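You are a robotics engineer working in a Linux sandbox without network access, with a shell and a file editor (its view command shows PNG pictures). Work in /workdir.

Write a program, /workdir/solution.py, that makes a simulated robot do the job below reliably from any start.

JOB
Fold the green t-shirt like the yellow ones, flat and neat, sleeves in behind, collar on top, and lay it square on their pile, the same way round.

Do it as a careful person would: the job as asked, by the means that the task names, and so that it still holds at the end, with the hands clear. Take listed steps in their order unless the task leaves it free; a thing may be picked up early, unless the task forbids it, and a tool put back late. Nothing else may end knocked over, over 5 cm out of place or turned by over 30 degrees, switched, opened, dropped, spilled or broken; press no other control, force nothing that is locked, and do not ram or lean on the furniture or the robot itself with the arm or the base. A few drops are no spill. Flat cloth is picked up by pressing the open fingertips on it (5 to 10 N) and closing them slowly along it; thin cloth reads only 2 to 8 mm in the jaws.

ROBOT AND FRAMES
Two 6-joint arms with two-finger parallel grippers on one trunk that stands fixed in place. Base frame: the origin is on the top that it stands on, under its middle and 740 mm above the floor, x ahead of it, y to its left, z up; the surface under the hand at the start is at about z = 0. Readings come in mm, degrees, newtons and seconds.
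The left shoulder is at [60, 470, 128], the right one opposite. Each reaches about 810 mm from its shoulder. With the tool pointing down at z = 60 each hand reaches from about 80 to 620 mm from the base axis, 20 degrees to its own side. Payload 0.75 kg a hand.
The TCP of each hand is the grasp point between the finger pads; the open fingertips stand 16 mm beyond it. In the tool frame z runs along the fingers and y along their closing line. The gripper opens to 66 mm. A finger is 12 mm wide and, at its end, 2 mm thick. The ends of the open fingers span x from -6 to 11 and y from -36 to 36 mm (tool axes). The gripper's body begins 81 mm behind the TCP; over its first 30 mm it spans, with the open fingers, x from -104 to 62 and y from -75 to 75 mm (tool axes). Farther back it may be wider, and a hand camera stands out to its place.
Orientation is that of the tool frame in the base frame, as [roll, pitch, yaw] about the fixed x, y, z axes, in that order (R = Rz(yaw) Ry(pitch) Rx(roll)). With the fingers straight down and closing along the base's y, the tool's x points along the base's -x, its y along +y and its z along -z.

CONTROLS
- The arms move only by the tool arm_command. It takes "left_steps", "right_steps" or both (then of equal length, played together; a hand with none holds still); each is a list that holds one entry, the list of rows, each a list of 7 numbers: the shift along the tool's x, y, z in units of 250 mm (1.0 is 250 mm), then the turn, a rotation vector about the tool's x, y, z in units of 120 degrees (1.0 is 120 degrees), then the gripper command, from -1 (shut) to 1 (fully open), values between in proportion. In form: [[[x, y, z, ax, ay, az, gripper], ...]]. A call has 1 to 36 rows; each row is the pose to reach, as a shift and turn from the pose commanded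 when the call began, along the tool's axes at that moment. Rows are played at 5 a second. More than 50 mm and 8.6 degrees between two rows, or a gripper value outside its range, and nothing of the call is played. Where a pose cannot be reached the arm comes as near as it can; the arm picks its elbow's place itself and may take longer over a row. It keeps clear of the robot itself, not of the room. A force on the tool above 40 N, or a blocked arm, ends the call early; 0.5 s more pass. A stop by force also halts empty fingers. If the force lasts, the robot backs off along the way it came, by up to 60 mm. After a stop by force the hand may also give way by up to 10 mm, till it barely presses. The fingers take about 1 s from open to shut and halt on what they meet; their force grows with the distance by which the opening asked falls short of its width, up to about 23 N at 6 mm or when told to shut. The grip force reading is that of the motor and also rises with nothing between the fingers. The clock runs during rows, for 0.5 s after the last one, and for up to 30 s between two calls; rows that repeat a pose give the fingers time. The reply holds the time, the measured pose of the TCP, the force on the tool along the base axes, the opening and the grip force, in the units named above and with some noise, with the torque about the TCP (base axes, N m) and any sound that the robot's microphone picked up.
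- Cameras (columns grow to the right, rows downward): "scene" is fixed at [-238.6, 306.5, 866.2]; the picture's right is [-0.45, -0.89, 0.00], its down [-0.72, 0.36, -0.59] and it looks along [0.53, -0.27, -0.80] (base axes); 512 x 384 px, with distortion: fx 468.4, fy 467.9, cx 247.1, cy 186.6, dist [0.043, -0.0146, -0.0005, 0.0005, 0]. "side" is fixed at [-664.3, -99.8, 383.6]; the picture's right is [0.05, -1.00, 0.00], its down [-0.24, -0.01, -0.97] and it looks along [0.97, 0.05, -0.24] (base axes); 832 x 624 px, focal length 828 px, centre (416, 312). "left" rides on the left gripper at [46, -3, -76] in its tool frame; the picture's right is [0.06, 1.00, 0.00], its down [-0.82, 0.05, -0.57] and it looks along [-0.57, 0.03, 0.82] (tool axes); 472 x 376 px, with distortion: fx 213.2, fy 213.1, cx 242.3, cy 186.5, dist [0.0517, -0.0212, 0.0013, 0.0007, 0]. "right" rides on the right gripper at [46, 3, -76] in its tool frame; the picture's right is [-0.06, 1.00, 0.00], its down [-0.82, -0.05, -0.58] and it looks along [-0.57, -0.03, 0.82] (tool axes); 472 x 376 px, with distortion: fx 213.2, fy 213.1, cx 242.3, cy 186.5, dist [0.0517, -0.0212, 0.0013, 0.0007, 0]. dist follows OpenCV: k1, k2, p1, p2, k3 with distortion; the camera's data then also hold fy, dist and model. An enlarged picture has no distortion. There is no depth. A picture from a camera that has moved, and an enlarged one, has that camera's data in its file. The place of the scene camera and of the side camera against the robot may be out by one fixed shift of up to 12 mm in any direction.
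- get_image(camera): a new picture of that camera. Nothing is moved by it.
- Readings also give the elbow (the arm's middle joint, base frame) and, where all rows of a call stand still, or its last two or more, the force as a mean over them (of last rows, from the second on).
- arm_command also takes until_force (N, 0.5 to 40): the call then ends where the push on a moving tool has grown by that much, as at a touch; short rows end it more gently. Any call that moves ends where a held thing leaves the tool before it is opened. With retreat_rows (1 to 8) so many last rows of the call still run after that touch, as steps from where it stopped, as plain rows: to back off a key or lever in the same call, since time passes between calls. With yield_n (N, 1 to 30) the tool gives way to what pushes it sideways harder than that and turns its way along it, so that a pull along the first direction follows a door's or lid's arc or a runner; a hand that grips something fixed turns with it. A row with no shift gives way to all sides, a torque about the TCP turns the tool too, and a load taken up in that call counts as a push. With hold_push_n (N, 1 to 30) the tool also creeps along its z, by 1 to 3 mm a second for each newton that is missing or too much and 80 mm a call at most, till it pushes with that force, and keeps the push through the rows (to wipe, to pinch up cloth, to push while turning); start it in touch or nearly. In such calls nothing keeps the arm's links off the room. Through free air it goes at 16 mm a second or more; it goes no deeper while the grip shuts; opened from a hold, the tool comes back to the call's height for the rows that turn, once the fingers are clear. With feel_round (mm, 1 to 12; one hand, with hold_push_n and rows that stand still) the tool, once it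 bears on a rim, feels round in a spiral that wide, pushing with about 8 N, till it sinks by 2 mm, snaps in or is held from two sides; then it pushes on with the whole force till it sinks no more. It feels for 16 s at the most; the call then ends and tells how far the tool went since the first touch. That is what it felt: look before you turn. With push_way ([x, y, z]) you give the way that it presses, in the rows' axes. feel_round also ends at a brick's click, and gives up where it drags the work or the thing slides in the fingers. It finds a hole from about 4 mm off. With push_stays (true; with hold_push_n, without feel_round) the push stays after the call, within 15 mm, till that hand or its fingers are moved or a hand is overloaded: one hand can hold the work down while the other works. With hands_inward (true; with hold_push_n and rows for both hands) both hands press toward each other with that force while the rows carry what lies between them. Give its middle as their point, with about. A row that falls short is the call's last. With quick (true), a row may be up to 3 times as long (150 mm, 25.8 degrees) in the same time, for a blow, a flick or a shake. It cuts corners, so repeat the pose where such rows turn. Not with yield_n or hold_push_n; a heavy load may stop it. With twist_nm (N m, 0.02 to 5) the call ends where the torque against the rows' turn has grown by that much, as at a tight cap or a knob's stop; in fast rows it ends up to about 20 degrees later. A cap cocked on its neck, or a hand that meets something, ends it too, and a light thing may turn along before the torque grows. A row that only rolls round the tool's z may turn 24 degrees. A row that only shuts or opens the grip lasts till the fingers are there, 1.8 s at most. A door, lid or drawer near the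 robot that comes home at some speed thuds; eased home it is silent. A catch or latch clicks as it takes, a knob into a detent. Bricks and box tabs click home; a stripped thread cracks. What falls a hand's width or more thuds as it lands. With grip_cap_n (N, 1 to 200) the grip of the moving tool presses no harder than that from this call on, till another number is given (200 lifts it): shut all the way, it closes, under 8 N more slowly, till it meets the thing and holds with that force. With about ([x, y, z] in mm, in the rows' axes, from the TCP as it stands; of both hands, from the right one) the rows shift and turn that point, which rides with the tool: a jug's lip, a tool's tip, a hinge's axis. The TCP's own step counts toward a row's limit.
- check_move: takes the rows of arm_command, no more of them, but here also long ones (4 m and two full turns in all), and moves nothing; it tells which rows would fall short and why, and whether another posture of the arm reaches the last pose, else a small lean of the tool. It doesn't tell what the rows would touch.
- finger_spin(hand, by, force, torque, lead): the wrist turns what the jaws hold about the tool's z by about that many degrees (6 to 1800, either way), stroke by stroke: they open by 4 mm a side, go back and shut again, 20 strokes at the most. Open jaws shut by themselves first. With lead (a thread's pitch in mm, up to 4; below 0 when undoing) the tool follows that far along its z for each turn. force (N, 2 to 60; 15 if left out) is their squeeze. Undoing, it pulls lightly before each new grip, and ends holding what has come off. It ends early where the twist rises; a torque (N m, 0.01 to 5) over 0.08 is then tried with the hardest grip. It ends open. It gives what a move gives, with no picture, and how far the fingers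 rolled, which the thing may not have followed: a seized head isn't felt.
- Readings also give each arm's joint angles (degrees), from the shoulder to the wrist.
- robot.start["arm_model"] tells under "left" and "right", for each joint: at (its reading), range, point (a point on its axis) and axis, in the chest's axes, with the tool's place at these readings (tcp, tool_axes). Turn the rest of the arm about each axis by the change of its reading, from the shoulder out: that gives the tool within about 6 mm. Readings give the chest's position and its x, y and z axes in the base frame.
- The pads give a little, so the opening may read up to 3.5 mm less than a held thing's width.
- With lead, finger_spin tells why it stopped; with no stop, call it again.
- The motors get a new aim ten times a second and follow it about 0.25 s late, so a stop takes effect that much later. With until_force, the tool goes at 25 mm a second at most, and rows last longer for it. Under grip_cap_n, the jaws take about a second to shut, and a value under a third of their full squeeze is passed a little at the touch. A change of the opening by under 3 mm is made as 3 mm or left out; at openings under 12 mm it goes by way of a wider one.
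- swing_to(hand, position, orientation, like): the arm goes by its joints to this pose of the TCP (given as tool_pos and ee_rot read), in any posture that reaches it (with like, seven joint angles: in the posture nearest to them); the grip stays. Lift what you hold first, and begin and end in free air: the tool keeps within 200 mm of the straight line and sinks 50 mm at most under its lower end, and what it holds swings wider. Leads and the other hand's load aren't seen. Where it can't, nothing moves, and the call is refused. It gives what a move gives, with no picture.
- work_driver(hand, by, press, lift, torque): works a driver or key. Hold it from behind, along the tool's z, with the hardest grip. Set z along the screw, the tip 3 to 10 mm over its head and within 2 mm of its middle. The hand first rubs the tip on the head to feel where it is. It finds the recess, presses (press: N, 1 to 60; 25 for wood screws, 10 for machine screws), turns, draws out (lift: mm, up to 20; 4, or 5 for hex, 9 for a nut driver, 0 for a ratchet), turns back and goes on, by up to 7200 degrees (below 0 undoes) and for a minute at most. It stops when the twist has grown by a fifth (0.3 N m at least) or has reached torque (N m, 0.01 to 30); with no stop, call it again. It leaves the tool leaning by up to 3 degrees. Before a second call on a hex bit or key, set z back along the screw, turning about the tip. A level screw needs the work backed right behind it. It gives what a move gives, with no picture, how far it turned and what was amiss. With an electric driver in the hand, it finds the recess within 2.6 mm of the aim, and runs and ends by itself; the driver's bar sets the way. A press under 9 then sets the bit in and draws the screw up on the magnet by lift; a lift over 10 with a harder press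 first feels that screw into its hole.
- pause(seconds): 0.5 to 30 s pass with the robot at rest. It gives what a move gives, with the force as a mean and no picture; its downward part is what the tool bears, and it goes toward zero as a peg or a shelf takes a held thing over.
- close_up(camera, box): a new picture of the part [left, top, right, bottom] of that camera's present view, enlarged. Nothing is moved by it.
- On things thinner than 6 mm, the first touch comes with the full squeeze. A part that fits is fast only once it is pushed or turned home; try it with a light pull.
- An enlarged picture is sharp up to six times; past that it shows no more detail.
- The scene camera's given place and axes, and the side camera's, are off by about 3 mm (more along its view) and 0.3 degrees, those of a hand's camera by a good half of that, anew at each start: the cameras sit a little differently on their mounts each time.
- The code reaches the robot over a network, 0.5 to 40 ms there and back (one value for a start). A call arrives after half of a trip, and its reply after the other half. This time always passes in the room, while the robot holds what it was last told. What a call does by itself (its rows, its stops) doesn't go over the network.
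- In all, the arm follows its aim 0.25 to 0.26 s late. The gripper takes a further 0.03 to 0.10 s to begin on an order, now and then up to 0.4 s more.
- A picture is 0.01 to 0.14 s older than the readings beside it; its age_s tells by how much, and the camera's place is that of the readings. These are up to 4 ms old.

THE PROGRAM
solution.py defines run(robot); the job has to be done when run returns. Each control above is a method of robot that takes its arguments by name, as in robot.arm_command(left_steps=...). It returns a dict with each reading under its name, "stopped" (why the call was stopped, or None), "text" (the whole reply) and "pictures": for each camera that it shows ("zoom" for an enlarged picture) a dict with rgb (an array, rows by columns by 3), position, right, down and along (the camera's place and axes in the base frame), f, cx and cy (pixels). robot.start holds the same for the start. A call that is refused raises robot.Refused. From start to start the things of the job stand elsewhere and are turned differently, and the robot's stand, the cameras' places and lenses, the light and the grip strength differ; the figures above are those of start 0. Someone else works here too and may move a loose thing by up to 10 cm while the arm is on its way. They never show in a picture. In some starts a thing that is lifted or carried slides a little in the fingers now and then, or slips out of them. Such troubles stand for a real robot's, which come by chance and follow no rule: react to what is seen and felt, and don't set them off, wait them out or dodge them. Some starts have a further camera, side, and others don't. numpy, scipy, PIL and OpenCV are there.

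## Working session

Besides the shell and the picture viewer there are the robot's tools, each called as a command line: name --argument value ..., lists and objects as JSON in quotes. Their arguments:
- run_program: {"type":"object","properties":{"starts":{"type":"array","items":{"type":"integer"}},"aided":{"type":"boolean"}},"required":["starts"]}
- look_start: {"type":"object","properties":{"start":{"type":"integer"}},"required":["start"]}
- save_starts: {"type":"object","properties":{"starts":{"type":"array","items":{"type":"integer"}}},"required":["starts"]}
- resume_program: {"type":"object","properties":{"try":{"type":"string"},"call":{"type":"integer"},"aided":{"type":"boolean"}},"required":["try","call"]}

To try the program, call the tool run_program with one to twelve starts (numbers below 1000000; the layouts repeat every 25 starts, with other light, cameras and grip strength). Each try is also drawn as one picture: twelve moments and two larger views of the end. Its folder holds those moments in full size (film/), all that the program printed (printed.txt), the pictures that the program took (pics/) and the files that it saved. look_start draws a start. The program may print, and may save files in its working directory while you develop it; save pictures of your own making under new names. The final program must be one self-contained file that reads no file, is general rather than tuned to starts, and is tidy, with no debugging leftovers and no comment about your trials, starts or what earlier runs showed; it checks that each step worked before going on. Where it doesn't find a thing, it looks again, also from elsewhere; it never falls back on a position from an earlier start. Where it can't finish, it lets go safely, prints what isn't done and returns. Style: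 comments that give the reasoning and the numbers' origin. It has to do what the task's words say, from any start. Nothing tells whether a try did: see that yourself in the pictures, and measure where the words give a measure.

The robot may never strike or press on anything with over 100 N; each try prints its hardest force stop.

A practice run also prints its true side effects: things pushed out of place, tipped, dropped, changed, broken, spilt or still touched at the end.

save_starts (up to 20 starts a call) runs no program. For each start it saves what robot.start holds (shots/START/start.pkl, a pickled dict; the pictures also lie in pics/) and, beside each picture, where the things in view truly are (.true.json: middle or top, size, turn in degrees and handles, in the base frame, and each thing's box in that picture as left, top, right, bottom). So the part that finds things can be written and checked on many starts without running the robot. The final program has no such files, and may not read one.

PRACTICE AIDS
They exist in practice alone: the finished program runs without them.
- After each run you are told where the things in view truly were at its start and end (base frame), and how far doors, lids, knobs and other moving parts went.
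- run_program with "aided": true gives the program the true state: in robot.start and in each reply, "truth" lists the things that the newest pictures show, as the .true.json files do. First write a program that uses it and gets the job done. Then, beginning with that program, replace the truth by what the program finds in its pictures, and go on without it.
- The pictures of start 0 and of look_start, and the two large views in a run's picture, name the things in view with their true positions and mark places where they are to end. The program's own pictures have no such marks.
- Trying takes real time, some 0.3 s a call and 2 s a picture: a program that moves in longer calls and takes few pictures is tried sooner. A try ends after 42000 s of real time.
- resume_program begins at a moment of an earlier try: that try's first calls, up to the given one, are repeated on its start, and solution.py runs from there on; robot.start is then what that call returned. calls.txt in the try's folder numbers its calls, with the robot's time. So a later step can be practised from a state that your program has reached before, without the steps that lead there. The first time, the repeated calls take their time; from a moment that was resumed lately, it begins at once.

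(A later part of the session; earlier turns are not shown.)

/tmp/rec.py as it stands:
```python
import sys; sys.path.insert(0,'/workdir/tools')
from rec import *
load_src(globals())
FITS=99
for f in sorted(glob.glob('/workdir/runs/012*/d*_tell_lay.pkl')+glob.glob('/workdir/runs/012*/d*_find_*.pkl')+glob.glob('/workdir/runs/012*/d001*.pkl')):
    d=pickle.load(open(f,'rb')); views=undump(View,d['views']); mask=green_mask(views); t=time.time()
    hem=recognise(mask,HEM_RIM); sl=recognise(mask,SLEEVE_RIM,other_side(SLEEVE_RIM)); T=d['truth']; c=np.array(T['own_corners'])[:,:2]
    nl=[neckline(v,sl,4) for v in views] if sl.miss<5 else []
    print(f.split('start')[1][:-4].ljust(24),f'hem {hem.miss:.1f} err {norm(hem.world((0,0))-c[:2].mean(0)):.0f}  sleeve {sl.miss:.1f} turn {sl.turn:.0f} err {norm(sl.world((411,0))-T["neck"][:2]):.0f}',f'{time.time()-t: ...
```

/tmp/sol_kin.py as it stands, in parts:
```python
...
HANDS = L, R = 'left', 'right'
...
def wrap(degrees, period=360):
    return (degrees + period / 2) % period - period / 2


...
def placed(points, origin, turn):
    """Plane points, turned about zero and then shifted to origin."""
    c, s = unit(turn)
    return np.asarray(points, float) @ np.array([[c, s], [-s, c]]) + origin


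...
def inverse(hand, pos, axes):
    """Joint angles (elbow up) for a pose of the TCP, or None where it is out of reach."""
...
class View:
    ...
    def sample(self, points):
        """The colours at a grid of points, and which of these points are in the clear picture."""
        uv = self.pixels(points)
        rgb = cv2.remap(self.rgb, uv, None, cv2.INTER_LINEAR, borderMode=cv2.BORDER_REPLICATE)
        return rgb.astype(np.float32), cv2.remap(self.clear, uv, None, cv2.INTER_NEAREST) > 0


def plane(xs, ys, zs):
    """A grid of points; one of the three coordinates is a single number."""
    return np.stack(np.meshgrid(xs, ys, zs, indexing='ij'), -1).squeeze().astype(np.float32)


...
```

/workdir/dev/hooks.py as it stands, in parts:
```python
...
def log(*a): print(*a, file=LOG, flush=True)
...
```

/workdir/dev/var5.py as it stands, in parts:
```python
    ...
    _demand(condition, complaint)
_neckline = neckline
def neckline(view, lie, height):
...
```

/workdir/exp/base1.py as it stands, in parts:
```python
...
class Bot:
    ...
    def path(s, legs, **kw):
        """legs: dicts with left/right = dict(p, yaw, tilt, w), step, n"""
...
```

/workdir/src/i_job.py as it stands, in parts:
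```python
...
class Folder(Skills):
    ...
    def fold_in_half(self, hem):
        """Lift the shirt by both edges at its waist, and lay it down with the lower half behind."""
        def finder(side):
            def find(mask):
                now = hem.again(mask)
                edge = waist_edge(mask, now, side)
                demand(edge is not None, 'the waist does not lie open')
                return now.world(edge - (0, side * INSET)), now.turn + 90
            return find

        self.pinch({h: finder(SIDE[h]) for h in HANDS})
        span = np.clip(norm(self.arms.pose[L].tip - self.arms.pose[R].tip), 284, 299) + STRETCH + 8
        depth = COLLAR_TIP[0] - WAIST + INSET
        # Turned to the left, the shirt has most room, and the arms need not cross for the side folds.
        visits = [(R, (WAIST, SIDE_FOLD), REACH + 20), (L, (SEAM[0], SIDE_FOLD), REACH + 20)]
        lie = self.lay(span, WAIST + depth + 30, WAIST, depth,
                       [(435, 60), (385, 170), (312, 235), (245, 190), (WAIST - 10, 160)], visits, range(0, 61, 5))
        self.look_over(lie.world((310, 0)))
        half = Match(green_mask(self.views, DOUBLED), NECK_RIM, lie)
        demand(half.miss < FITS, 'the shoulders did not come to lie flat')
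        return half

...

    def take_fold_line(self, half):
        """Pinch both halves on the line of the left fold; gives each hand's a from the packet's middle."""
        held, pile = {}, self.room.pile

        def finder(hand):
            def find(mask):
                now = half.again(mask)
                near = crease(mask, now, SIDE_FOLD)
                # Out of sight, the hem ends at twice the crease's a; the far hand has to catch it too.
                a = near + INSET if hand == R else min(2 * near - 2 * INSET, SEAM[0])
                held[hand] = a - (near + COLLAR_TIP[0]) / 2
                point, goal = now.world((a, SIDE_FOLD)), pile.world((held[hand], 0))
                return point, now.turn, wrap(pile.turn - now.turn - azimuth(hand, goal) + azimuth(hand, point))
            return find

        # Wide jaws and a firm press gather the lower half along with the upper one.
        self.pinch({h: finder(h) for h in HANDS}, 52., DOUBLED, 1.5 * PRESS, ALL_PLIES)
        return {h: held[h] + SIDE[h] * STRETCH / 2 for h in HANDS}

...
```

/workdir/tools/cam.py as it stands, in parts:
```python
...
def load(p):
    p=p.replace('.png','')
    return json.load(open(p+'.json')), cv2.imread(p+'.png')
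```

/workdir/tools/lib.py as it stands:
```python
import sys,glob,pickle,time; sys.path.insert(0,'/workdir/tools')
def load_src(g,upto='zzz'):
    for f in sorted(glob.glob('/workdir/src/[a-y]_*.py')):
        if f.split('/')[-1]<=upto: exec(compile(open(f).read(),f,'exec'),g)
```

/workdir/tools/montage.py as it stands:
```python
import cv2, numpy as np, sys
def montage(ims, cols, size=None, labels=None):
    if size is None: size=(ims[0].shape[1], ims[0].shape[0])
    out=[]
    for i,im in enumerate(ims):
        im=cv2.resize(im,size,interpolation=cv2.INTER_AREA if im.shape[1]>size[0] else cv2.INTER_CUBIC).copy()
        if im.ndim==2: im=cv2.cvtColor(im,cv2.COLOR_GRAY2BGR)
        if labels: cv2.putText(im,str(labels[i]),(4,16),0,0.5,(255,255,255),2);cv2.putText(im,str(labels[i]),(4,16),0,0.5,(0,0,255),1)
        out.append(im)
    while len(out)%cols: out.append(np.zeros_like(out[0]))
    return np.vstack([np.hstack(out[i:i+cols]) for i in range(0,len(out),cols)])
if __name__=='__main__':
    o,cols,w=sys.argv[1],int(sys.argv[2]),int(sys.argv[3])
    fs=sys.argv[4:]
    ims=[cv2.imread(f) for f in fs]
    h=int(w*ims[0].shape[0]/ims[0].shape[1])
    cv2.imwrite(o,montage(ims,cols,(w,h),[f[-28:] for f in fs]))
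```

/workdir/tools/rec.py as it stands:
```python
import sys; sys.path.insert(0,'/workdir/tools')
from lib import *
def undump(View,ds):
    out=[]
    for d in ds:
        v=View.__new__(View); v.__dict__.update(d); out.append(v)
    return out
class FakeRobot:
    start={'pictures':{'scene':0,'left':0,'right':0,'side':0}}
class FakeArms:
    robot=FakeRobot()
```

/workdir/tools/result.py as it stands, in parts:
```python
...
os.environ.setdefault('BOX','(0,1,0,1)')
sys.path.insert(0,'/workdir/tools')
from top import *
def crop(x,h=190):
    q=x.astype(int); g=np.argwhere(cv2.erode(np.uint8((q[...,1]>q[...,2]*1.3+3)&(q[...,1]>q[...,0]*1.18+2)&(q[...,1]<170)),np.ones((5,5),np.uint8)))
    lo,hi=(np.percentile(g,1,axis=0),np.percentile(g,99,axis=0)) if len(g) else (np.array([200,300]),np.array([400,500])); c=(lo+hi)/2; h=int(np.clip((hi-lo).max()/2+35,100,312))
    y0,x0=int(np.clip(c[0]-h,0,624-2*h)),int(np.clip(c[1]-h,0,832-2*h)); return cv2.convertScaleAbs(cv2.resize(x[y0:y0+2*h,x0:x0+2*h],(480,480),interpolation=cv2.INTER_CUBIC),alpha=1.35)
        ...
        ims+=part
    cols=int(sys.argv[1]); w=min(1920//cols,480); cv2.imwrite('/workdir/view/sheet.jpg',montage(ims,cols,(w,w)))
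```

```bash
cd /workdir; for d in runs/021_*; do echo "== $d"; grep -E '^ *(> (take_corner|shake_out|lay_by_sleeves|fold_in_half|fold_onto_pile|pat|flaws|swap)|SETBACK|FRONT|LAX|FLAWS|TIME|END|= crease|= neckline)' $d/log.txt | grep -v 'cannot reach' | sed -E 's/^ *//; s/> ([a-z_]*) \(.*\) t=/\1 t=/; s/ \{.*//; s/= crease b [-0-9.]* a/cr/; s/= neckline/nk/' | cut -c1-90 | awk '/fell short/{n++; if(n>2) next} /corner of the/{m++; if(m>2) next} {print}' | head -26 | tr '\n' '|' ; echo; done
```

```text
== runs/021_start700
take_corner t=57 real=304|shake_out t=69 real=498|lay_by_sleeves t=114 real=1891|fold_in_half t=151 real=2452|nk 0.000 right|nk 0.653 right|FRONT seen True true True|cr 195|cr 190|fold_onto_pile t=188 real=2952|cr 190|cr 190|cr 194|cr 194|pat t=227 real=3815|flaws t=233 real=3949|FLAWS ['its edges are off those of the pile']|END 240.5 3973.843469619751|
== runs/021_start702
take_corner t=57 real=330|shake_out t=69 real=587|lay_by_sleeves t=113 real=1836|fold_in_half t=150 real=2482|nk 1.062 left|FRONT seen True true True|cr 187|cr 186|fold_onto_pile t=180 real=3124|cr 186|cr 186|cr 185|cr 185|SETBACK a hand fell short of its aim|SETBACK a hand fell short of its aim|TIME UP|END 348.1 7623.950206041336|
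== runs/021_start703
take_corner t=59 real=367|shake_out t=71 real=658|lay_by_sleeves t=116 real=1825|fold_in_half t=152 real=2451|nk 0.000 right|nk 0.819 right|FRONT seen True true True|cr 186|cr 182|fold_onto_pile t=189 real=3013|cr 182|cr 182|cr 181|cr 181|SETBACK a hand fell short of its aim|SETBACK a hand fell short of its aim|END 267.4 4226.63755440712|
== runs/021_start704
take_corner t=56 real=331|shake_out t=68 real=575|lay_by_sleeves t=112 real=1782|fold_in_half t=144 real=2405|nk 0.827 left|FRONT seen True true True|cr 190|cr 177|SETBACK the halves do not lie square on each other|cr 190|cr 177|LAX the halves do not lie square on each other [np.float64(190.0), np.float64(177.0)] 425.|fold_onto_pile t=175 real=3066|cr 177|cr 177|cr 177|cr 177|pat t=217 real=3888|flaws t=224 real=4049|FLAWS ['its edges are off those of the pile']|END 231.1 4079.2478833198547|
== runs/021_start707
take_corner t=57 real=327|shake_out t=73 real=795|lay_by_sleeves t=145 real=2853|take_corner t=180 real=3476|shake_out t=189 real=3586|lay_by_sleeves t=234 real=4416|fold_in_half t=268 real=4839|nk 0.654 left|FRONT seen True true True|cr 190|cr 198|fold_onto_pile t=297 real=5186|cr 198|cr 198|cr 197|cr 197|SETBACK a hand fell short of its aim|SETBACK a hand fell short of its aim|take_corner t=383 real=7150|SETBACK a corner of the shirt is not where it should be|take_corner t=399 real=7197|SETBACK a corner of the shirt is not where it should be|take_corner t=415 real=7262|take_corner t=431 real=7327|take_corner t=448 real=7392|take_corner t=464 real=7459|
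== runs/021_start709
take_corner t=58 real=377|shake_out t=71 real=657|lay_by_sleeves t=143 real=2932|SETBACK a corner of the shirt is not where it should be|take_corner t=154 real=2969|shake_out t=163 real=3109|lay_by_sleeves t=233 real=4695|fold_in_half t=264 real=5130|nk 0.870 left|FRONT seen True true True|cr 196|cr 192|fold_onto_pile t=293 real=5515|cr 192|cr 192|cr 195|cr 195|SETBACK a hand fell short of its aim|SETBACK a hand fell short of its aim|END 365.4 6265.352251291275|
== runs/021_start710
take_corner t=59 real=329|shake_out t=71 real=617|lay_by_sleeves t=115 real=2088|fold_in_half t=147 real=2645|nk 1.071 left|FRONT seen True true True|cr 189|cr 187|fold_onto_pile t=177 real=3112|cr 187|cr 187|cr 186|cr 186|SETBACK a hand fell short of its aim|SETBACK a hand fell short of its aim|END 251.0 4098.748171567917|
== runs/021_start711
take_corner t=56 real=331|shake_out t=72 real=785|lay_by_sleeves t=119 real=2084|fold_in_half t=153 real=2670|nk 0.961 left|FRONT seen True true True|cr 197|cr 186|fold_onto_pile t=186 real=3278|cr 186|cr 186|cr 182|cr 182|SETBACK a hand fell short of its aim|SETBACK a hand fell short of its aim|take_corner t=256 real=4290|SETBACK a corner of the shirt is not where it should be|take_corner t=270 real=4328|SETBACK a corner of the shirt is not where it should be|take_corner t=285 real=4368|take_corner t=299 real=4406|take_corner t=314 real=4446|take_corner t=329 real=4487|take_corner t=343 real=4526|take_corner t=358 real=4569|take_corner t=372 real=4613|
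== runs/021_start713
take_corner t=58 real=374|shake_out t=70 real=645|lay_by_sleeves t=116 real=1831|take_corner t=151 real=2492|shake_out t=180 real=2740|lay_by_sleeves t=229 real=3916|fold_in_half t=262 real=4339|nk 0.000 left|nk 0.386 right|FRONT seen True true True|cr 188|cr 194|fold_onto_pile t=292 real=4632|cr 194|cr 194|cr 194|cr 194|SETBACK a hand fell short of its aim|SETBACK a hand fell short of its aim|take_corner t=358 real=5380|SETBACK a corner of the shirt is not where it should be|take_corner t=376 real=5438|SETBACK a corner of the shirt is not where it should be|take_corner t=395 real=5495|take_corner t=413 real=5552|take_corner t=432 real=5609|
== runs/021_start716
take_corner t=59 real=307|shake_out t=71 real=529|lay_by_sleeves t=115 real=1584|fold_in_half t=152 real=2243|nk 0.000 left|nk 0.452 right|FRONT seen True true True|cr 192|cr 185|fold_onto_pile t=183 real=2699|cr 185|cr 185|cr 187|cr 187|SETBACK a hand fell short of its aim|SETBACK a hand fell short of its aim|take_corner t=248 real=4249|shake_out t=259 real=4355|SETBACK a corner of the shirt is not where it should be|take_corner t=291 real=4930|shake_out t=300 real=5032|lay_by_sleeves t=372 real=6287|take_corner t=408 real=6669|shake_out t=418 real=6738|TIME UP|END 451.1 7662.90546298027|
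== runs/021_start718
take_corner t=59 real=319|shake_out t=71 real=553|fold_in_half t=145 real=2644|nk 0.568 left|FRONT seen True true True|cr 191|cr 189|fold_onto_pile t=176 real=3173|cr 189|cr 189|cr 193|cr 193|pat t=216 real=4069|flaws t=224 real=4180|FLAWS []|END 230.5 4203.139662265778|
== runs/021_start720
take_corner t=58 real=322|shake_out t=71 real=604|lay_by_sleeves t=118 real=1864|fold_in_half t=156 real=2465|nk 0.700 left|FRONT seen True true True|cr 186|cr 186|fold_onto_pile t=186 real=2955|cr 186|cr 186|cr 185|cr 185|SETBACK a hand fell short of its aim|take_corner t=238 real=3791|SETBACK stopped in row 3 (right hand): the force on the tool passed its limit at 48 N (the|take_corner t=257 real=3951|SETBACK a corner of the shirt is not where it should be|take_corner t=287 real=4268|SETBACK a corner of the shirt is not where it should be|take_corner t=321 real=4547|take_corner t=336 real=4598|take_corner t=352 real=4652|take_corner t=368 real=4705|take_corner t=383 real=4760|take_corner t=399 real=4810|
```

```bash
cd /workdir; for s in 703 702 710; do echo == $s; grep -m1 -B14 -A3 'fell short' runs/021_start$s/log.txt | cut -c1-260; done
```

```text
== 703
      SETBACK the left hand cannot reach [  93. -336.  264.]
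    > guide ({left:[  94. -330.  269.],right:[ -54. -299.  254.]},{left:[  93. -330.  248.],right:[ -58. -323.  232.]}) t=217 real=3538
      #162 t=219.9 rows 10 real 122 l [  93. -315.  229.] w 5.6 g 19.1 Fz 3 r [ -43. -321.  243.] w 4.6 g 17.2 Fz 4 
      SNAP 33 fold_onto_pile corners [[95, -346, 180], [112, -284, 55], [92, -245, 43], [60, -328, 106]] neck [146, -378, 180] open 0.14 top 245.0
      POSES {left:P([  93. -330.  248.],y-2,l[  4. -90.]),right:P([ -58. -323.  232.],y-2,l[0. 0.])} TIPS [  86. -332.  233.] [ -57. -320.  227.]
    > guide ({left:[  97. -317.  220.],right:[ -51. -286.  210.]},{left:[ 114. -234.  126.],right:[ -33. -203.  116.]},{left:[ 128. -169.   74.],right:[ -20. -138.   64.]}) t=220 real=3667
      #165 t=223.1 rows 12 real 173 l [ 130. -154.   60.] w 5.6 g 19.4 Fz -2 r [  -9. -142.   82.] w 4.3 g 19.8 Fz 3 
      SNAP 34 fold_onto_pile corners [[120, -229, 52], [108, -292, 48], [91, -248, 43], [58, -280, 54]] neck [173, -251, 42] open 0.32 top 79.0
      POSES {left:P([ 128. -169.   74.],y-12,l[  6. -60.]),right:P([ -20. -138.   64.],y-12,l[ 10. -11.])} TIPS [ 124. -171.   55.] [ -17. -139.   64.]
    > release (left,right) t=223 real=3846
      #168 t=229.6 rows 5 real 225 l [ 130. -108.   96.] w 29.7 g 0.1 Fz -3 r [ -14. -135.  110.] w 30.4 g 0.1 Fz -3 
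      SNAP 35 release corners [[121, -228, 51], [111, -290, 48], [93, -246, 42], [62, -279, 54]] neck [176, -249, 43] open 0.33 top 75.0
      POSES {left:P([ 125. -125.  114.],y-12,l[  6. -60.]),right:P([ -26. -130.  104.],y-12,l[ 10. -11.])} TIPS [ 125. -125.   90.] [ -23. -133.   92.]
    #171 t=230.8 rows 16 real 10 l [ 132. -101.  104.] w 32.7 g 0.1 Fz -2 
    SETBACK a hand fell short of its aim
  > recover (a hand fell short of its aim) t=231 real=4086
    > release () t=231 real=4086
      SNAP 36 release corners [[121, -228, 51], [111, -290, 48], [93, -246, 43], [62, -279, 54]] neck [176, -249, 43] open 0.33 top 75.0
== 702
    > guide ({left:[ 218. -336.  246.],right:[  65. -310.  247.]},{left:[ 217. -335.  230.],right:[  62. -328.  231.]}) t=208 real=3634
      SETBACK the left hand cannot reach [ 218. -336.  246.]
    > guide ({left:[ 219. -330.  251.],right:[  66. -304.  253.]},{left:[ 218. -329.  230.],right:[  63. -328.  231.]}) t=208 real=3634
      SETBACK the left hand cannot reach [ 219. -330.  251.]
    > guide ({left:[ 220. -324.  257.],right:[  67. -298.  258.]},{left:[ 218. -323.  230.],right:[  63. -328.  231.]}) t=208 real=3634
      SETBACK the left hand cannot reach [ 220. -324.  257.]
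    > guide ({left:[ 221. -318.  262.],right:[  68. -292.  263.]},{left:[ 219. -317.  230.],right:[  64. -328.  231.]}) t=208 real=3634
      #157 t=211.3 rows 12 real 128 l [ 198. -310.  190.] w 5.8 g 17.1 Fz -2 r [  63. -330.  246.] w 5.4 g 16.2 Fz 4 
      SNAP 32 fold_onto_pile corners [[218, -334, 155], [231, -298, 57], [211, -240, 48], [165, -323, 81]] neck [268, -351, 127] open 0.16 top 247.0
      POSES {left:P([ 219. -317.  230.],y2,l[ 18. -88.]),right:P([  64. -328.  231.],y2,l[0. 0.])} TIPS [ 208. -324.  199.] [  67. -328.  232.]
    > guide ({left:[ 224. -311.  220.],right:[  70. -291.  205.]},{left:[ 237. -232.  126.],right:[  84. -207.  111.]},{left:[ 248. -167.   74.],right:[  95. -142.   59.]}) t=211 real=3766
      #160 t=213.5 rows 17 real 74 l [ 205. -301.  174.] w 5.8 g 17.2 Fz -3 r [  68. -279.  202.] w 5.4 g 17.0 Fz -3 
      SNAP 33 fold_onto_pile corners [[229, -329, 141], [232, -295, 51], [211, -241, 48], [184, -324, 63]] neck [278, -340, 114] open 0.16 top 204.0
      POSES {left:P([ 215. -316.  183.],y-9,l[ 13. -84.]),right:P([  74. -283.  190.],y-9,l[ 14. -29.])} TIPS [ 215. -316.  183.] [  74. -283.  190.]
      SETBACK a hand fell short of its aim
  > recover (a hand fell short of its aim) t=214 real=3844
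    > guide ({left:[ 215. -316.   90.],right:[  74. -283.   90.]}) t=214 real=3844
      #163 t=215.0 rows 3 real 50 l [ 204. -296.  150.] w 5.8 g 16.8 Fz -3 r [  70. -275.  140.] w 5.4 g 16.4 Fz 1 
== 710
      POSES {left:P([233. -59. 395.],y9,l[ 14. -43.]),right:P([ 78. -79. 395.],y9,l[ 8. 13.])} TIPS [227. -62. 391.] [ 78. -69. 382.]
    > guide ({left:[ 260. -241.  237.],right:[ 105. -261.  246.]},{left:[ 260. -241.  237.],right:[ 105. -261.  246.]}) t=205 real=3563
      #157 t=207.9 rows 11 real 115 l [ 259. -227.  236.] w 5.7 g 21.3 Fz -0 r [  98. -265.  254.] w 5.2 g 19.4 Fz 4 
      SNAP 32 fold_onto_pile corners [[271, -237, 183], [268, -169, 56], [227, -121, 44], [220, -223, 113]] neck [328, -259, 157] open 0.18 top 252.0
      POSES {left:P([ 260. -241.  237.],y9,l[ 16. -58.]),right:P([ 105. -261.  246.],y9,l[10. 11.])} TIPS [ 254. -241.  230.] [ 106. -259.  241.]
    > guide ({left:[ 254. -204.  212.],right:[ 100. -225.  210.]},{left:[ 243. -120.  118.],right:[  88. -140.  116.]},{left:[234. -55.  66.],right:[ 80. -75.  64.]}) t=208 real=3686
      #160 t=211.3 rows 13 real 177 l [245. -34.  59.] w 5.7 g 21.8 Fz -2 r [ 80. -81.  76.] w 4.9 g 18.6 Fz -1 
      SNAP 33 fold_onto_pile corners [[265, -94, 52], [271, -169, 46], [233, -124, 42], [211, -176, 56]] neck [306, -127, 43] open 0.29 top 92.0
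      POSES {left:P([234. -55.  66.],y9,l[ 19. -57.]),right:P([ 80. -75.  64.],y9,l[  7. -13.])} TIPS [232. -56.  52.] [ 84. -81.  62.]
    > release (left,right) t=211 real=3870
      #163 t=213.4 rows 5 real 76 l [232.   7.  99.] w 29.9 g 0.0 Fz -4 r [ 73. -64. 108.] w 29.9 g 0.0 Fz -3 
      SNAP 34 release corners [[265, -87, 53], [274, -161, 46], [235, -116, 42], [215, -168, 56]] neck [309, -118, 43] open 0.3 top 90.0
      POSES {left:P([221. -14. 106.],y9,l[ 19. -57.]),right:P([ 74. -60. 104.],y9,l[  7. -13.])} TIPS [222. -14.  92.] [ 76. -64.  94.]
    #166 t=214.5 rows 18 real 9 l [230.  23. 118.] w 32.8 g 0.0 Fz -4 
    SETBACK a hand fell short of its aim
  > recover (a hand fell short of its aim) t=214 real=3958
    > release () t=214 real=3958
      SNAP 35 release corners [[265, -87, 53], [274, -161, 46], [235, -116, 42], [215, -168, 56]] neck [309, -118, 43] open 0.3 top 90.0
```

```bash
cd /workdir; cat > tools/shorts.py <<'EOF'
import sys,glob,pickle,re,numpy as np
np.set_printoptions(precision=0,suppress=True,linewidth=250)
for d in sorted(glob.glob(f'/workdir/runs/{sys.argv[1]}_start*')):
    M=pickle.load(open(d+'/moves.pkl','rb')); n=0; print('==',d[-3:])
    for m in M:
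        r=m['reading']; t=r['text']
        if 'short' in t or 'reach' in t or r['stopped']:
            n+=1
            if n>int(sys.argv[2]): break
            print('  t',r['time'],m['stack'][-2:],t.split('time:')[0][:420].replace('\n',' '),'| L',np.round(r['left_joint angles']),np.round(r['left_elbow']))
EOF
python3 tools/shorts.py 021 2; python3 - <<'EOF'
import pickle
M=pickle.load(open('/workdir/runs/021_start710/moves.pkl','rb'))
m=[m for m in M if abs(m['reading']['time']-214.5)<.06][0]; print(m['reading']['text'])
EOF
```

```text
== 700
  t 232.3 ['fold_onto_pile', 'pat']  | L [ 29.   6.   0.  58.  -2. 113. -64.] [141. 425. 420.]
== 702
  t 213.5 ['fold_onto_pile', 'guide']  | L [ 79.  59.   0.  38. -10.  -3.  75.] [114. 187. 231.]
  t 215.0 ['recover', 'guide']  | L [ 79.  58.   0.  42. -50.  -2. 116.] [115. 188. 234.]
== 703
  t 230.8 ['work', 'fold_onto_pile']  | L [ 83.  21.   0. 104.   0.  -1.  74.] [ 81. 307. 386.]
  t 232.5 ['work', 'recover']  | L [ 82.  18.   0. 105. -12.  -2.  87.] [ 80. 321. 394.]
== 704
  t 222.8 ['fold_onto_pile', 'pat']  | L [ 28.   6.   0.  60.  -1. 116. -64.] [138. 428. 421.]
== 707
  t 330.6 ['fold_onto_pile', 'guide']  | L [ 83.  57.   0.  43. -24.  -3.  97.] [ 94. 188. 241.]
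  t 331.7 ['recover', 'guide']  | L [ 83.  57.   0.  44. -38.  -1. 111.] [ 95. 188. 242.]
== 709
  t 330.9 ['work', 'fold_onto_pile']  | L [ 75.  24.   0.  99. -14.  -1.  82.] [106. 297. 376.]
  t 332.5 ['work', 'recover']  | L [ 75.  22.   0. 100. -41.  -2. 109.] [103. 310. 385.]
== 710
  t 214.5 ['work', 'fold_onto_pile']  | L [ 68.   5.   0. 125. -18.  -5.  96.] [ 91. 393. 422.]
  t 216.1 ['work', 'recover']  | L [ 66.   0.   0. 126. -38.  -7. 114.] [ 85. 413. 428.]
== 711
  t 225.7 ['work', 'fold_onto_pile']  | L [ 77.   9.   0. 118. -18.  -3. 106.] [ 84. 367. 415.]
  t 226.8 ['work', 'recover']  | L [ 77.   9.   0. 118. -30.  -2. 120.] [ 84. 369. 416.]
== 713
  t 328.6 ['work', 'fold_onto_pile']  | L [ 76.  19.   0. 105.  -1.  -0.  83.] [ 98. 320. 392.]
  t 330.4 ['work', 'recover']  | L [ 75.  17.   0. 106. -25.  -2. 108.] [ 96. 331. 398.]
== 716
  t 214.9 ['fold_onto_pile', 'guide']  | L [ 84.  56.   0.  43. -43.  -4. 104.] [ 91. 189. 244.]
  t 216.5 ['recover', 'guide']  | L [ 84.  58.   0.  44. -43.  -1. 104.] [ 89. 185. 236.]
== 718
  t 222.8 ['fold_onto_pile', 'pat']  | L [ 28.   6.   0.  59.  -1. 114. -58.] [141. 426. 420.]
== 720
  t 224.4 ['work', 'fold_onto_pile']  | L [ 78.  10.   0. 118.  -0.  -2.  98.] [ 83. 361. 413.]
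  t 246.6 ['pinch', 'nip']  | L [ 25.   6.   0.  58.   1. 120. -65.] [143. 431. 420.]
time: 214.5
left_tool_pos: [230.4, 22.8, 117.5]
left_ee_rot: [-125.3, 9.3, -166.9]
left_ft_force: [0.6, 0.8, -4.5]
left_ft_torque: [-0.14, -0.05, -0.04]
left_gripper_width: 32.8
left_grip_force: 0.0
left_joint angles: [68.5, 4.6, 0.0, 125.0, -18.1, -5.0, 95.6]
left_elbow: [90.9, 392.9, 421.9]
left hand out of reach, approached as far as the arm can: row 2 (row 2: the arm can't take that pose from this posture; short by 5.0 mm and 2.0 degrees)
right_tool_pos: [73.2, -63.6, 108.4]
right_ee_rot: [-163.8, 2.3, -169.3]
right_ft_force: [0.7, -6.4, -1.4]
right_ft_torque: [0.21, -0.03, -0.01]
right_gripper_width: 29.9
right_grip_force: 0.0
right_joint angles: [90.6, 22.7, 0.0, 83.1, -4.9, 89.8, 80.8]
right_elbow: [57.8, -299.1, 382.1]
left joints allow a turn about the tool's z of: [280.0, -80.0]
chest position: [0.1, -0.2, 128.1]
chest axes: [[1.0, 0.0, 0.0], [0.0, 1.0, 0.0], [0.0, 0.0, 1.0]]
```

```bash
cd /workdir; cat > tools/ends.py <<'EOF'
"""ends.py RUN tag-regex [starts]: the first snapshot after the side fold's release, cropped"""
import sys,glob,re,cv2,numpy as np
sys.path.insert(0,'/workdir/tools')
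from result import crop
from montage import montage
ims=[]
for d in sorted(glob.glob(f'/workdir/runs/{sys.argv[1]}_start*')):
    if len(sys.argv)>4 and d[-3:] not in sys.argv[4:]: continue
    L=open(d+'/log.txt').read(); i=L.find('> '+sys.argv[2])
    if i<0: continue
    sn=re.findall(r'SNAP (\d+) (\w+).* top (\S+)',L[i:])
    for k in sys.argv[3].split(','):
        k=[j for j,s in enumerate(sn) if s[1]==k][0] if not k.isdigit() else int(k)
        f=glob.glob(f'{d}/s{int(sn[k][0]):03d}_*.jpg')[0]; im=cv2.imread(f); x=crop(im[:,:832]); cv2.putText(x,f'{d[-3:]} {sn[k][0]} {sn[k][1][:8]} top {sn[k][2]}',(8,24),0,.7,(255,255,255),2); ims.append(x)
c=4 if len(ims)<=12 else 6
cv2.imwrite('/workdir/view/sheet.jpg',montage(ims,c,(1920//c,1920//c)))
EOF
python3 tools/ends.py 021 fold_onto_pile release
```

```text
(no output)
```

View /workdir/view/sheet.jpg

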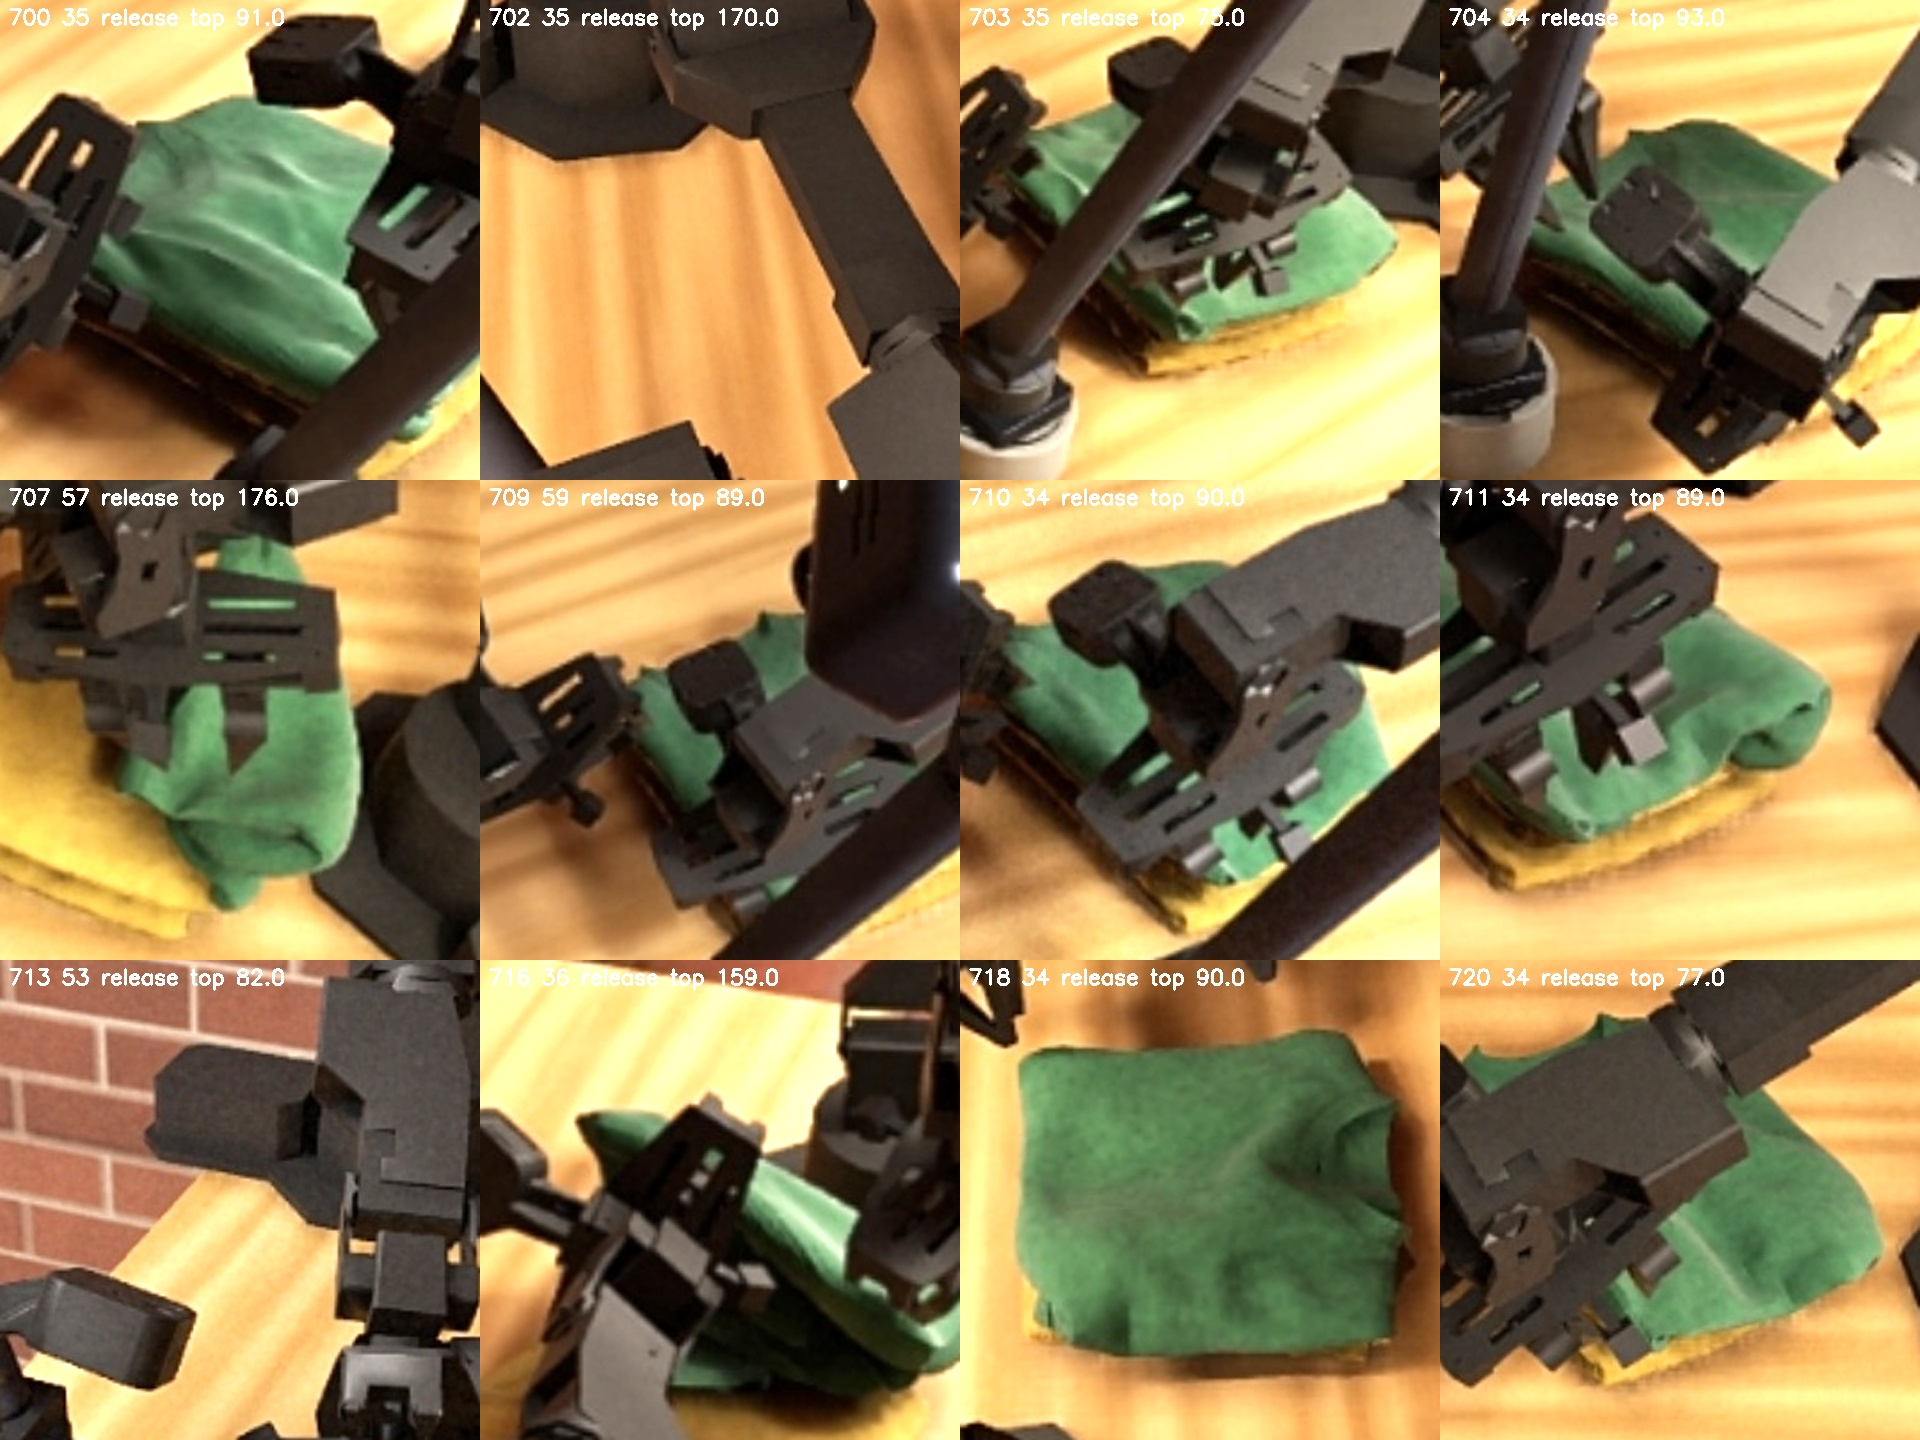

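```bash
cd /workdir; cat > tools/wrist.py <<'EOF'
import sys; sys.path.insert(0,'/workdir/tools')
from rec import *
load_src(globals())
import collections
np.set_printoptions(precision=0,suppress=True,linewidth=250)
S=collections.defaultdict(list)
for d in sorted(glob.glob(f'/workdir/runs/{sys.argv[1]}_start*')):
    for m in pickle.load(open(d+'/moves.pkl','rb')):
        if 'recover' in m['stack']: break
        for h in HANDS:
            if h+'_steps' not in m['steps']: continue
            o,F=m['cmd'][h]; qs=[inverse(h,o+F@np.array(r[:3])*250,F@Rot.from_rotvec(np.array(r[3:6])*120,degrees=True).as_matrix()) for r in m['steps'][h+'_steps'][0]]
            qs=np.array([q for q in qs if q is not None]); pitch=np.degrees(np.arctan2(np.sin(np.radians(qs[:,4]))*np.cos(np.radians(qs[:,3])),np.cos(np.radians(qs[:,4]))))
            key=[s for s in m['stack'] if s not in('work','spread','guide','pinch','nip')][-1:]
            S[(key[0] if key else '',h)].append((pitch.min(),abs(qs[:,4]).min(),abs(np.diff(qs[:,3])).max() if len(qs)>1 else 0,'out of reach' in m['reading']['text']))
for k,v in S.items():
    v=np.array(v,float); print(k,len(v),'pitch min',np.sort(v[:,0])[:8],'roll step',np.sort(v[:,2])[::-1][:5],'short',int(v[:,3].sum()),v[v[:,3]>0,1])
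EOF
python3 tools/wrist.py 021
cat > tools/packets.py <<'EOF'
"""packets.py RUN: the first look at each packet, in the true pile's frame"""
import sys; sys.path.insert(0,'/workdir/tools')
from top import *
import re
ims=[]
for run in sorted(glob.glob(f'/workdir/runs/{sys.argv[1]}_start*')):
    fs=sorted(glob.glob(run+'/d*.pkl')); i=[k for k,f in enumerate(fs) if 'take_fold_line' in f]
    if not i: continue
    fs=[f for f in fs[i[0]+1:] if 'flaws' in f or 'look_over' in f]
    if not fs: continue
    d=pickle.load(open(fs[0],'rb')); p=d['pile']; views=[v for v in undump(View,d['views']) if v.camera in HANDS]; h=wrap(p['yaw']+90); c=np.array(p['centre'][:2])
    ax=np.arange(168,-168,-.7); g=plane(ax,ax,58); g[...,:2]=placed(g[...,:2],c,h); tot=0;W=1e-30
    for v in views:
        rgb,seen=v.sample(g); ray=g-np.float32(v.pos); f2=(ray*ray).sum(-1); w=seen*np.float64(ray[...,2]**4/f2**3*1e5)**6; tot=tot+w[...,None]*rgb; W=W+w
    im=np.uint8(np.clip(tot/W[...,None]*1.25,0,255))[...,::-1].copy()
    for m,col in((0,(0,0,255)),(25,(255,255,255))): cv2.rectangle(im,(int((168-94.5-m)/.7),int((168-114.5-m)/.7)),(int((168+94.5+m)/.7),int((168+114.5+m)/.7)),col,1)
    t=d['truth']; C=placed(np.array(t['corners'])[:,:2]-c,0,-h); cv2.polylines(im,[np.int32((168-C[:,::-1])/.7)],True,(255,0,0),1)
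    cv2.putText(im,f"{run[-3:]} top {t['top_z']:.0f}",(8,24),0,.7,(255,255,255),2); ims.append(im); print(run[-3:],C.round().tolist(),'neck',placed(np.array(t['neck'][:2])-c,0,-h).round())
cv2.imwrite('/workdir/view/sheet.jpg',montage(ims,4,(480,480)))
EOF
python3 tools/packets.py 021
```

```text
('get_bearings', 'left') 96 pitch min [60. 60. 60. 60. 60. 60. 60. 60.] roll step [7. 7. 7. 7. 7.] short 0 []
('get_bearings', 'right') 96 pitch min [60. 60. 60. 60. 60. 60. 60. 60.] roll step [7. 7. 7. 7. 7.] short 0 []
('look_over', 'left') 147 pitch min [49. 49. 52. 53. 57. 61. 63. 64.] roll step [7. 7. 7. 7. 7.] short 0 []
('look_over', 'right') 147 pitch min [47. 48. 48. 48. 48. 48. 50. 50.] roll step [7. 7. 7. 7. 7.] short 0 []
('take_corner', 'left') 54 pitch min [19. 19. 23. 43. 44. 45. 46. 46.] roll step [7. 6. 5. 4. 3.] short 0 []
('hoist', 'left') 13 pitch min [38. 50. 50. 52. 53. 54. 54. 54.] roll step [10.  5.  4.  4.  3.] short 0 []
('trail', 'left') 13 pitch min [57. 58. 60. 60. 61. 61. 61. 62.] roll step [2. 1. 0. 0. 0.] short 0 []
('take_far_corners', 'right') 78 pitch min [64. 64. 64. 65. 65. 65. 67. 67.] roll step [7. 7. 7. 7. 7.] short 0 []
('carry', 'left') 48 pitch min [35. 36. 38. 38. 53. 56. 56. 58.] roll step [7. 7. 5. 5. 5.] short 0 []
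('carry', 'right') 48 pitch min [33. 35. 46. 52. 53. 53. 55. 57.] roll step [5. 5. 5. 4. 4.] short 0 []
('lay', 'left') 37 pitch min [36. 37. 41. 41. 42. 46. 49. 50.] roll step [5. 5. 5. 4. 4.] short 0 []
('lay', 'right') 37 pitch min [34. 34. 34. 34. 34. 35. 37. 37.] roll step [3. 3. 3. 2. 2.] short 0 []
('release', 'left') 48 pitch min [-17. -12.  -9.  -7.  -7.  -5.   0.  36.] roll step [1. 1. 1. 1. 0.] short 0 []
('release', 'right') 46 pitch min [34. 34. 34. 34. 34. 35. 37. 37.] roll step [0. 0. 0. 0. 0.] short 0 []
('lay_by_sleeves', 'left') 48 pitch min [41. 42. 43. 44. 44. 44. 46. 49.] roll step [5. 4. 2. 2. 2.] short 0 []
('lay_by_sleeves', 'right') 48 pitch min [50. 50. 53. 54. 54. 54. 54. 57.] roll step [0. 0. 0. 0. 0.] short 0 []
('fold_in_half', 'left') 44 pitch min [53. 54. 57. 62. 62. 62. 63. 65.] roll step [5. 4. 2. 1. 0.] short 0 []
('fold_in_half', 'right') 44 pitch min [53. 53. 57. 60. 60. 61. 62. 64.] roll step [0. 0. 0. 0. 0.] short 0 []
('shows_front', 'left') 4 pitch min [ 99.  99. 105. 107.] roll step [0. 0. 0. 0.] short 0 []
('shows_front', 'right') 2 pitch min [85. 98.] roll step [1. 1.] short 0 []
('look_at_pile', 'right') 42 pitch min [ 74.  75.  78.  83.  92.  97.  99. 105.] roll step [0. 0. 0. 0. 0.] short 0 []
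('take_fold_line', 'left') 44 pitch min [52. 52. 53. 54. 55. 57. 60. 61.] roll step [7. 5. 4. 1. 1.] short 0 []
('take_fold_line', 'right') 44 pitch min [38. 38. 39. 39. 39. 40. 42. 42.] roll step [6. 4. 3. 2. 2.] short 0 []
('fold_onto_pile', 'left') 41 pitch min [-17. -16. -15. -13. -13. -12. -11. -11.] roll step [144. 144. 138.  92.  74.] short 8 [1. 3. 1. 4. 4. 3. 1. 2.]
('fold_onto_pile', 'right') 33 pitch min [63. 70. 73. 74. 76. 78. 80. 82.] roll step [4. 4. 4. 4. 3.] short 3 [70. 74. 76.]
('pat', 'right') 9 pitch min [53. 55. 58. 62. 64. 66. 71. 72.] roll step [5. 3. 0. 0. 0.] short 0 []
('look_at_pile', 'left') 7 pitch min [ 87.  92.  93.  94.  97.  99. 108.] roll step [1. 1. 1. 1. 1.] short 0 []
('take_far_corners', 'left') 31 pitch min [40. 42. 45. 54. 57. 60. 60. 60.] roll step [7. 7. 7. 7. 7.] short 0 []
('hoist', 'right') 4 pitch min [24. 25. 25. 55.] roll step [4. 1. 1. 0.] short 0 []
('trail', 'right') 4 pitch min [31. 32. 33. 56.] roll step [1. 1. 1. 1.] short 0 []
('take_corner', 'right') 10 pitch min [53. 54. 58. 58. 59. 63. 76. 76.] roll step [7. 4. 0. 0. 0.] short 0 []
700 [[-119.0, -67.0], [90.0, -102.0], [92.0, 92.0], [-116.0, 88.0]] neck [109.   9.]
702 [[128.0, -123.0], [96.0, -41.0], [-85.0, -12.0], [-122.0, -133.0]] neck [118. -92.]
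703 [[98.0, -94.0], [97.0, 97.0], [-119.0, 89.0], [-95.0, -118.0]] neck [113.  12.]
704 [[-120.0, -64.0], [92.0, -107.0], [99.0, 83.0], [-127.0, 84.0]] neck [109.  -7.]
707 [[84.0, -119.0], [121.0, -39.0], [-79.0, -21.0], [-102.0, -125.0]] neck [103. -43.]
709 [[-94.0, -93.0], [103.0, -109.0], [94.0, 95.0], [-114.0, 85.0]] neck [110.   1.]
710 [[-118.0, -44.0], [84.0, -113.0], [96.0, 92.0], [-110.0, 86.0]] neck [110.  -7.]
711 [[-127.0, -77.0], [79.0, -101.0], [99.0, 80.0], [-121.0, 81.0]] neck [107.  -7.]
713 [[-108.0, -96.0], [87.0, -89.0], [98.0, 96.0], [-111.0, 89.0]] neck [106.  -3.]
716 [[133.0, -109.0], [47.0, 23.0], [-114.0, -54.0], [-107.0, -147.0]] neck [117. -84.]
718 [[-84.0, -111.0], [90.0, -101.0], [81.0, 101.0], [-125.0, 73.0]] neck [99. -6.]
720 [[-133.0, -80.0], [70.0, -101.0], [87.0, 90.0], [-126.0, 79.0]] neck [100.  -9.]
```

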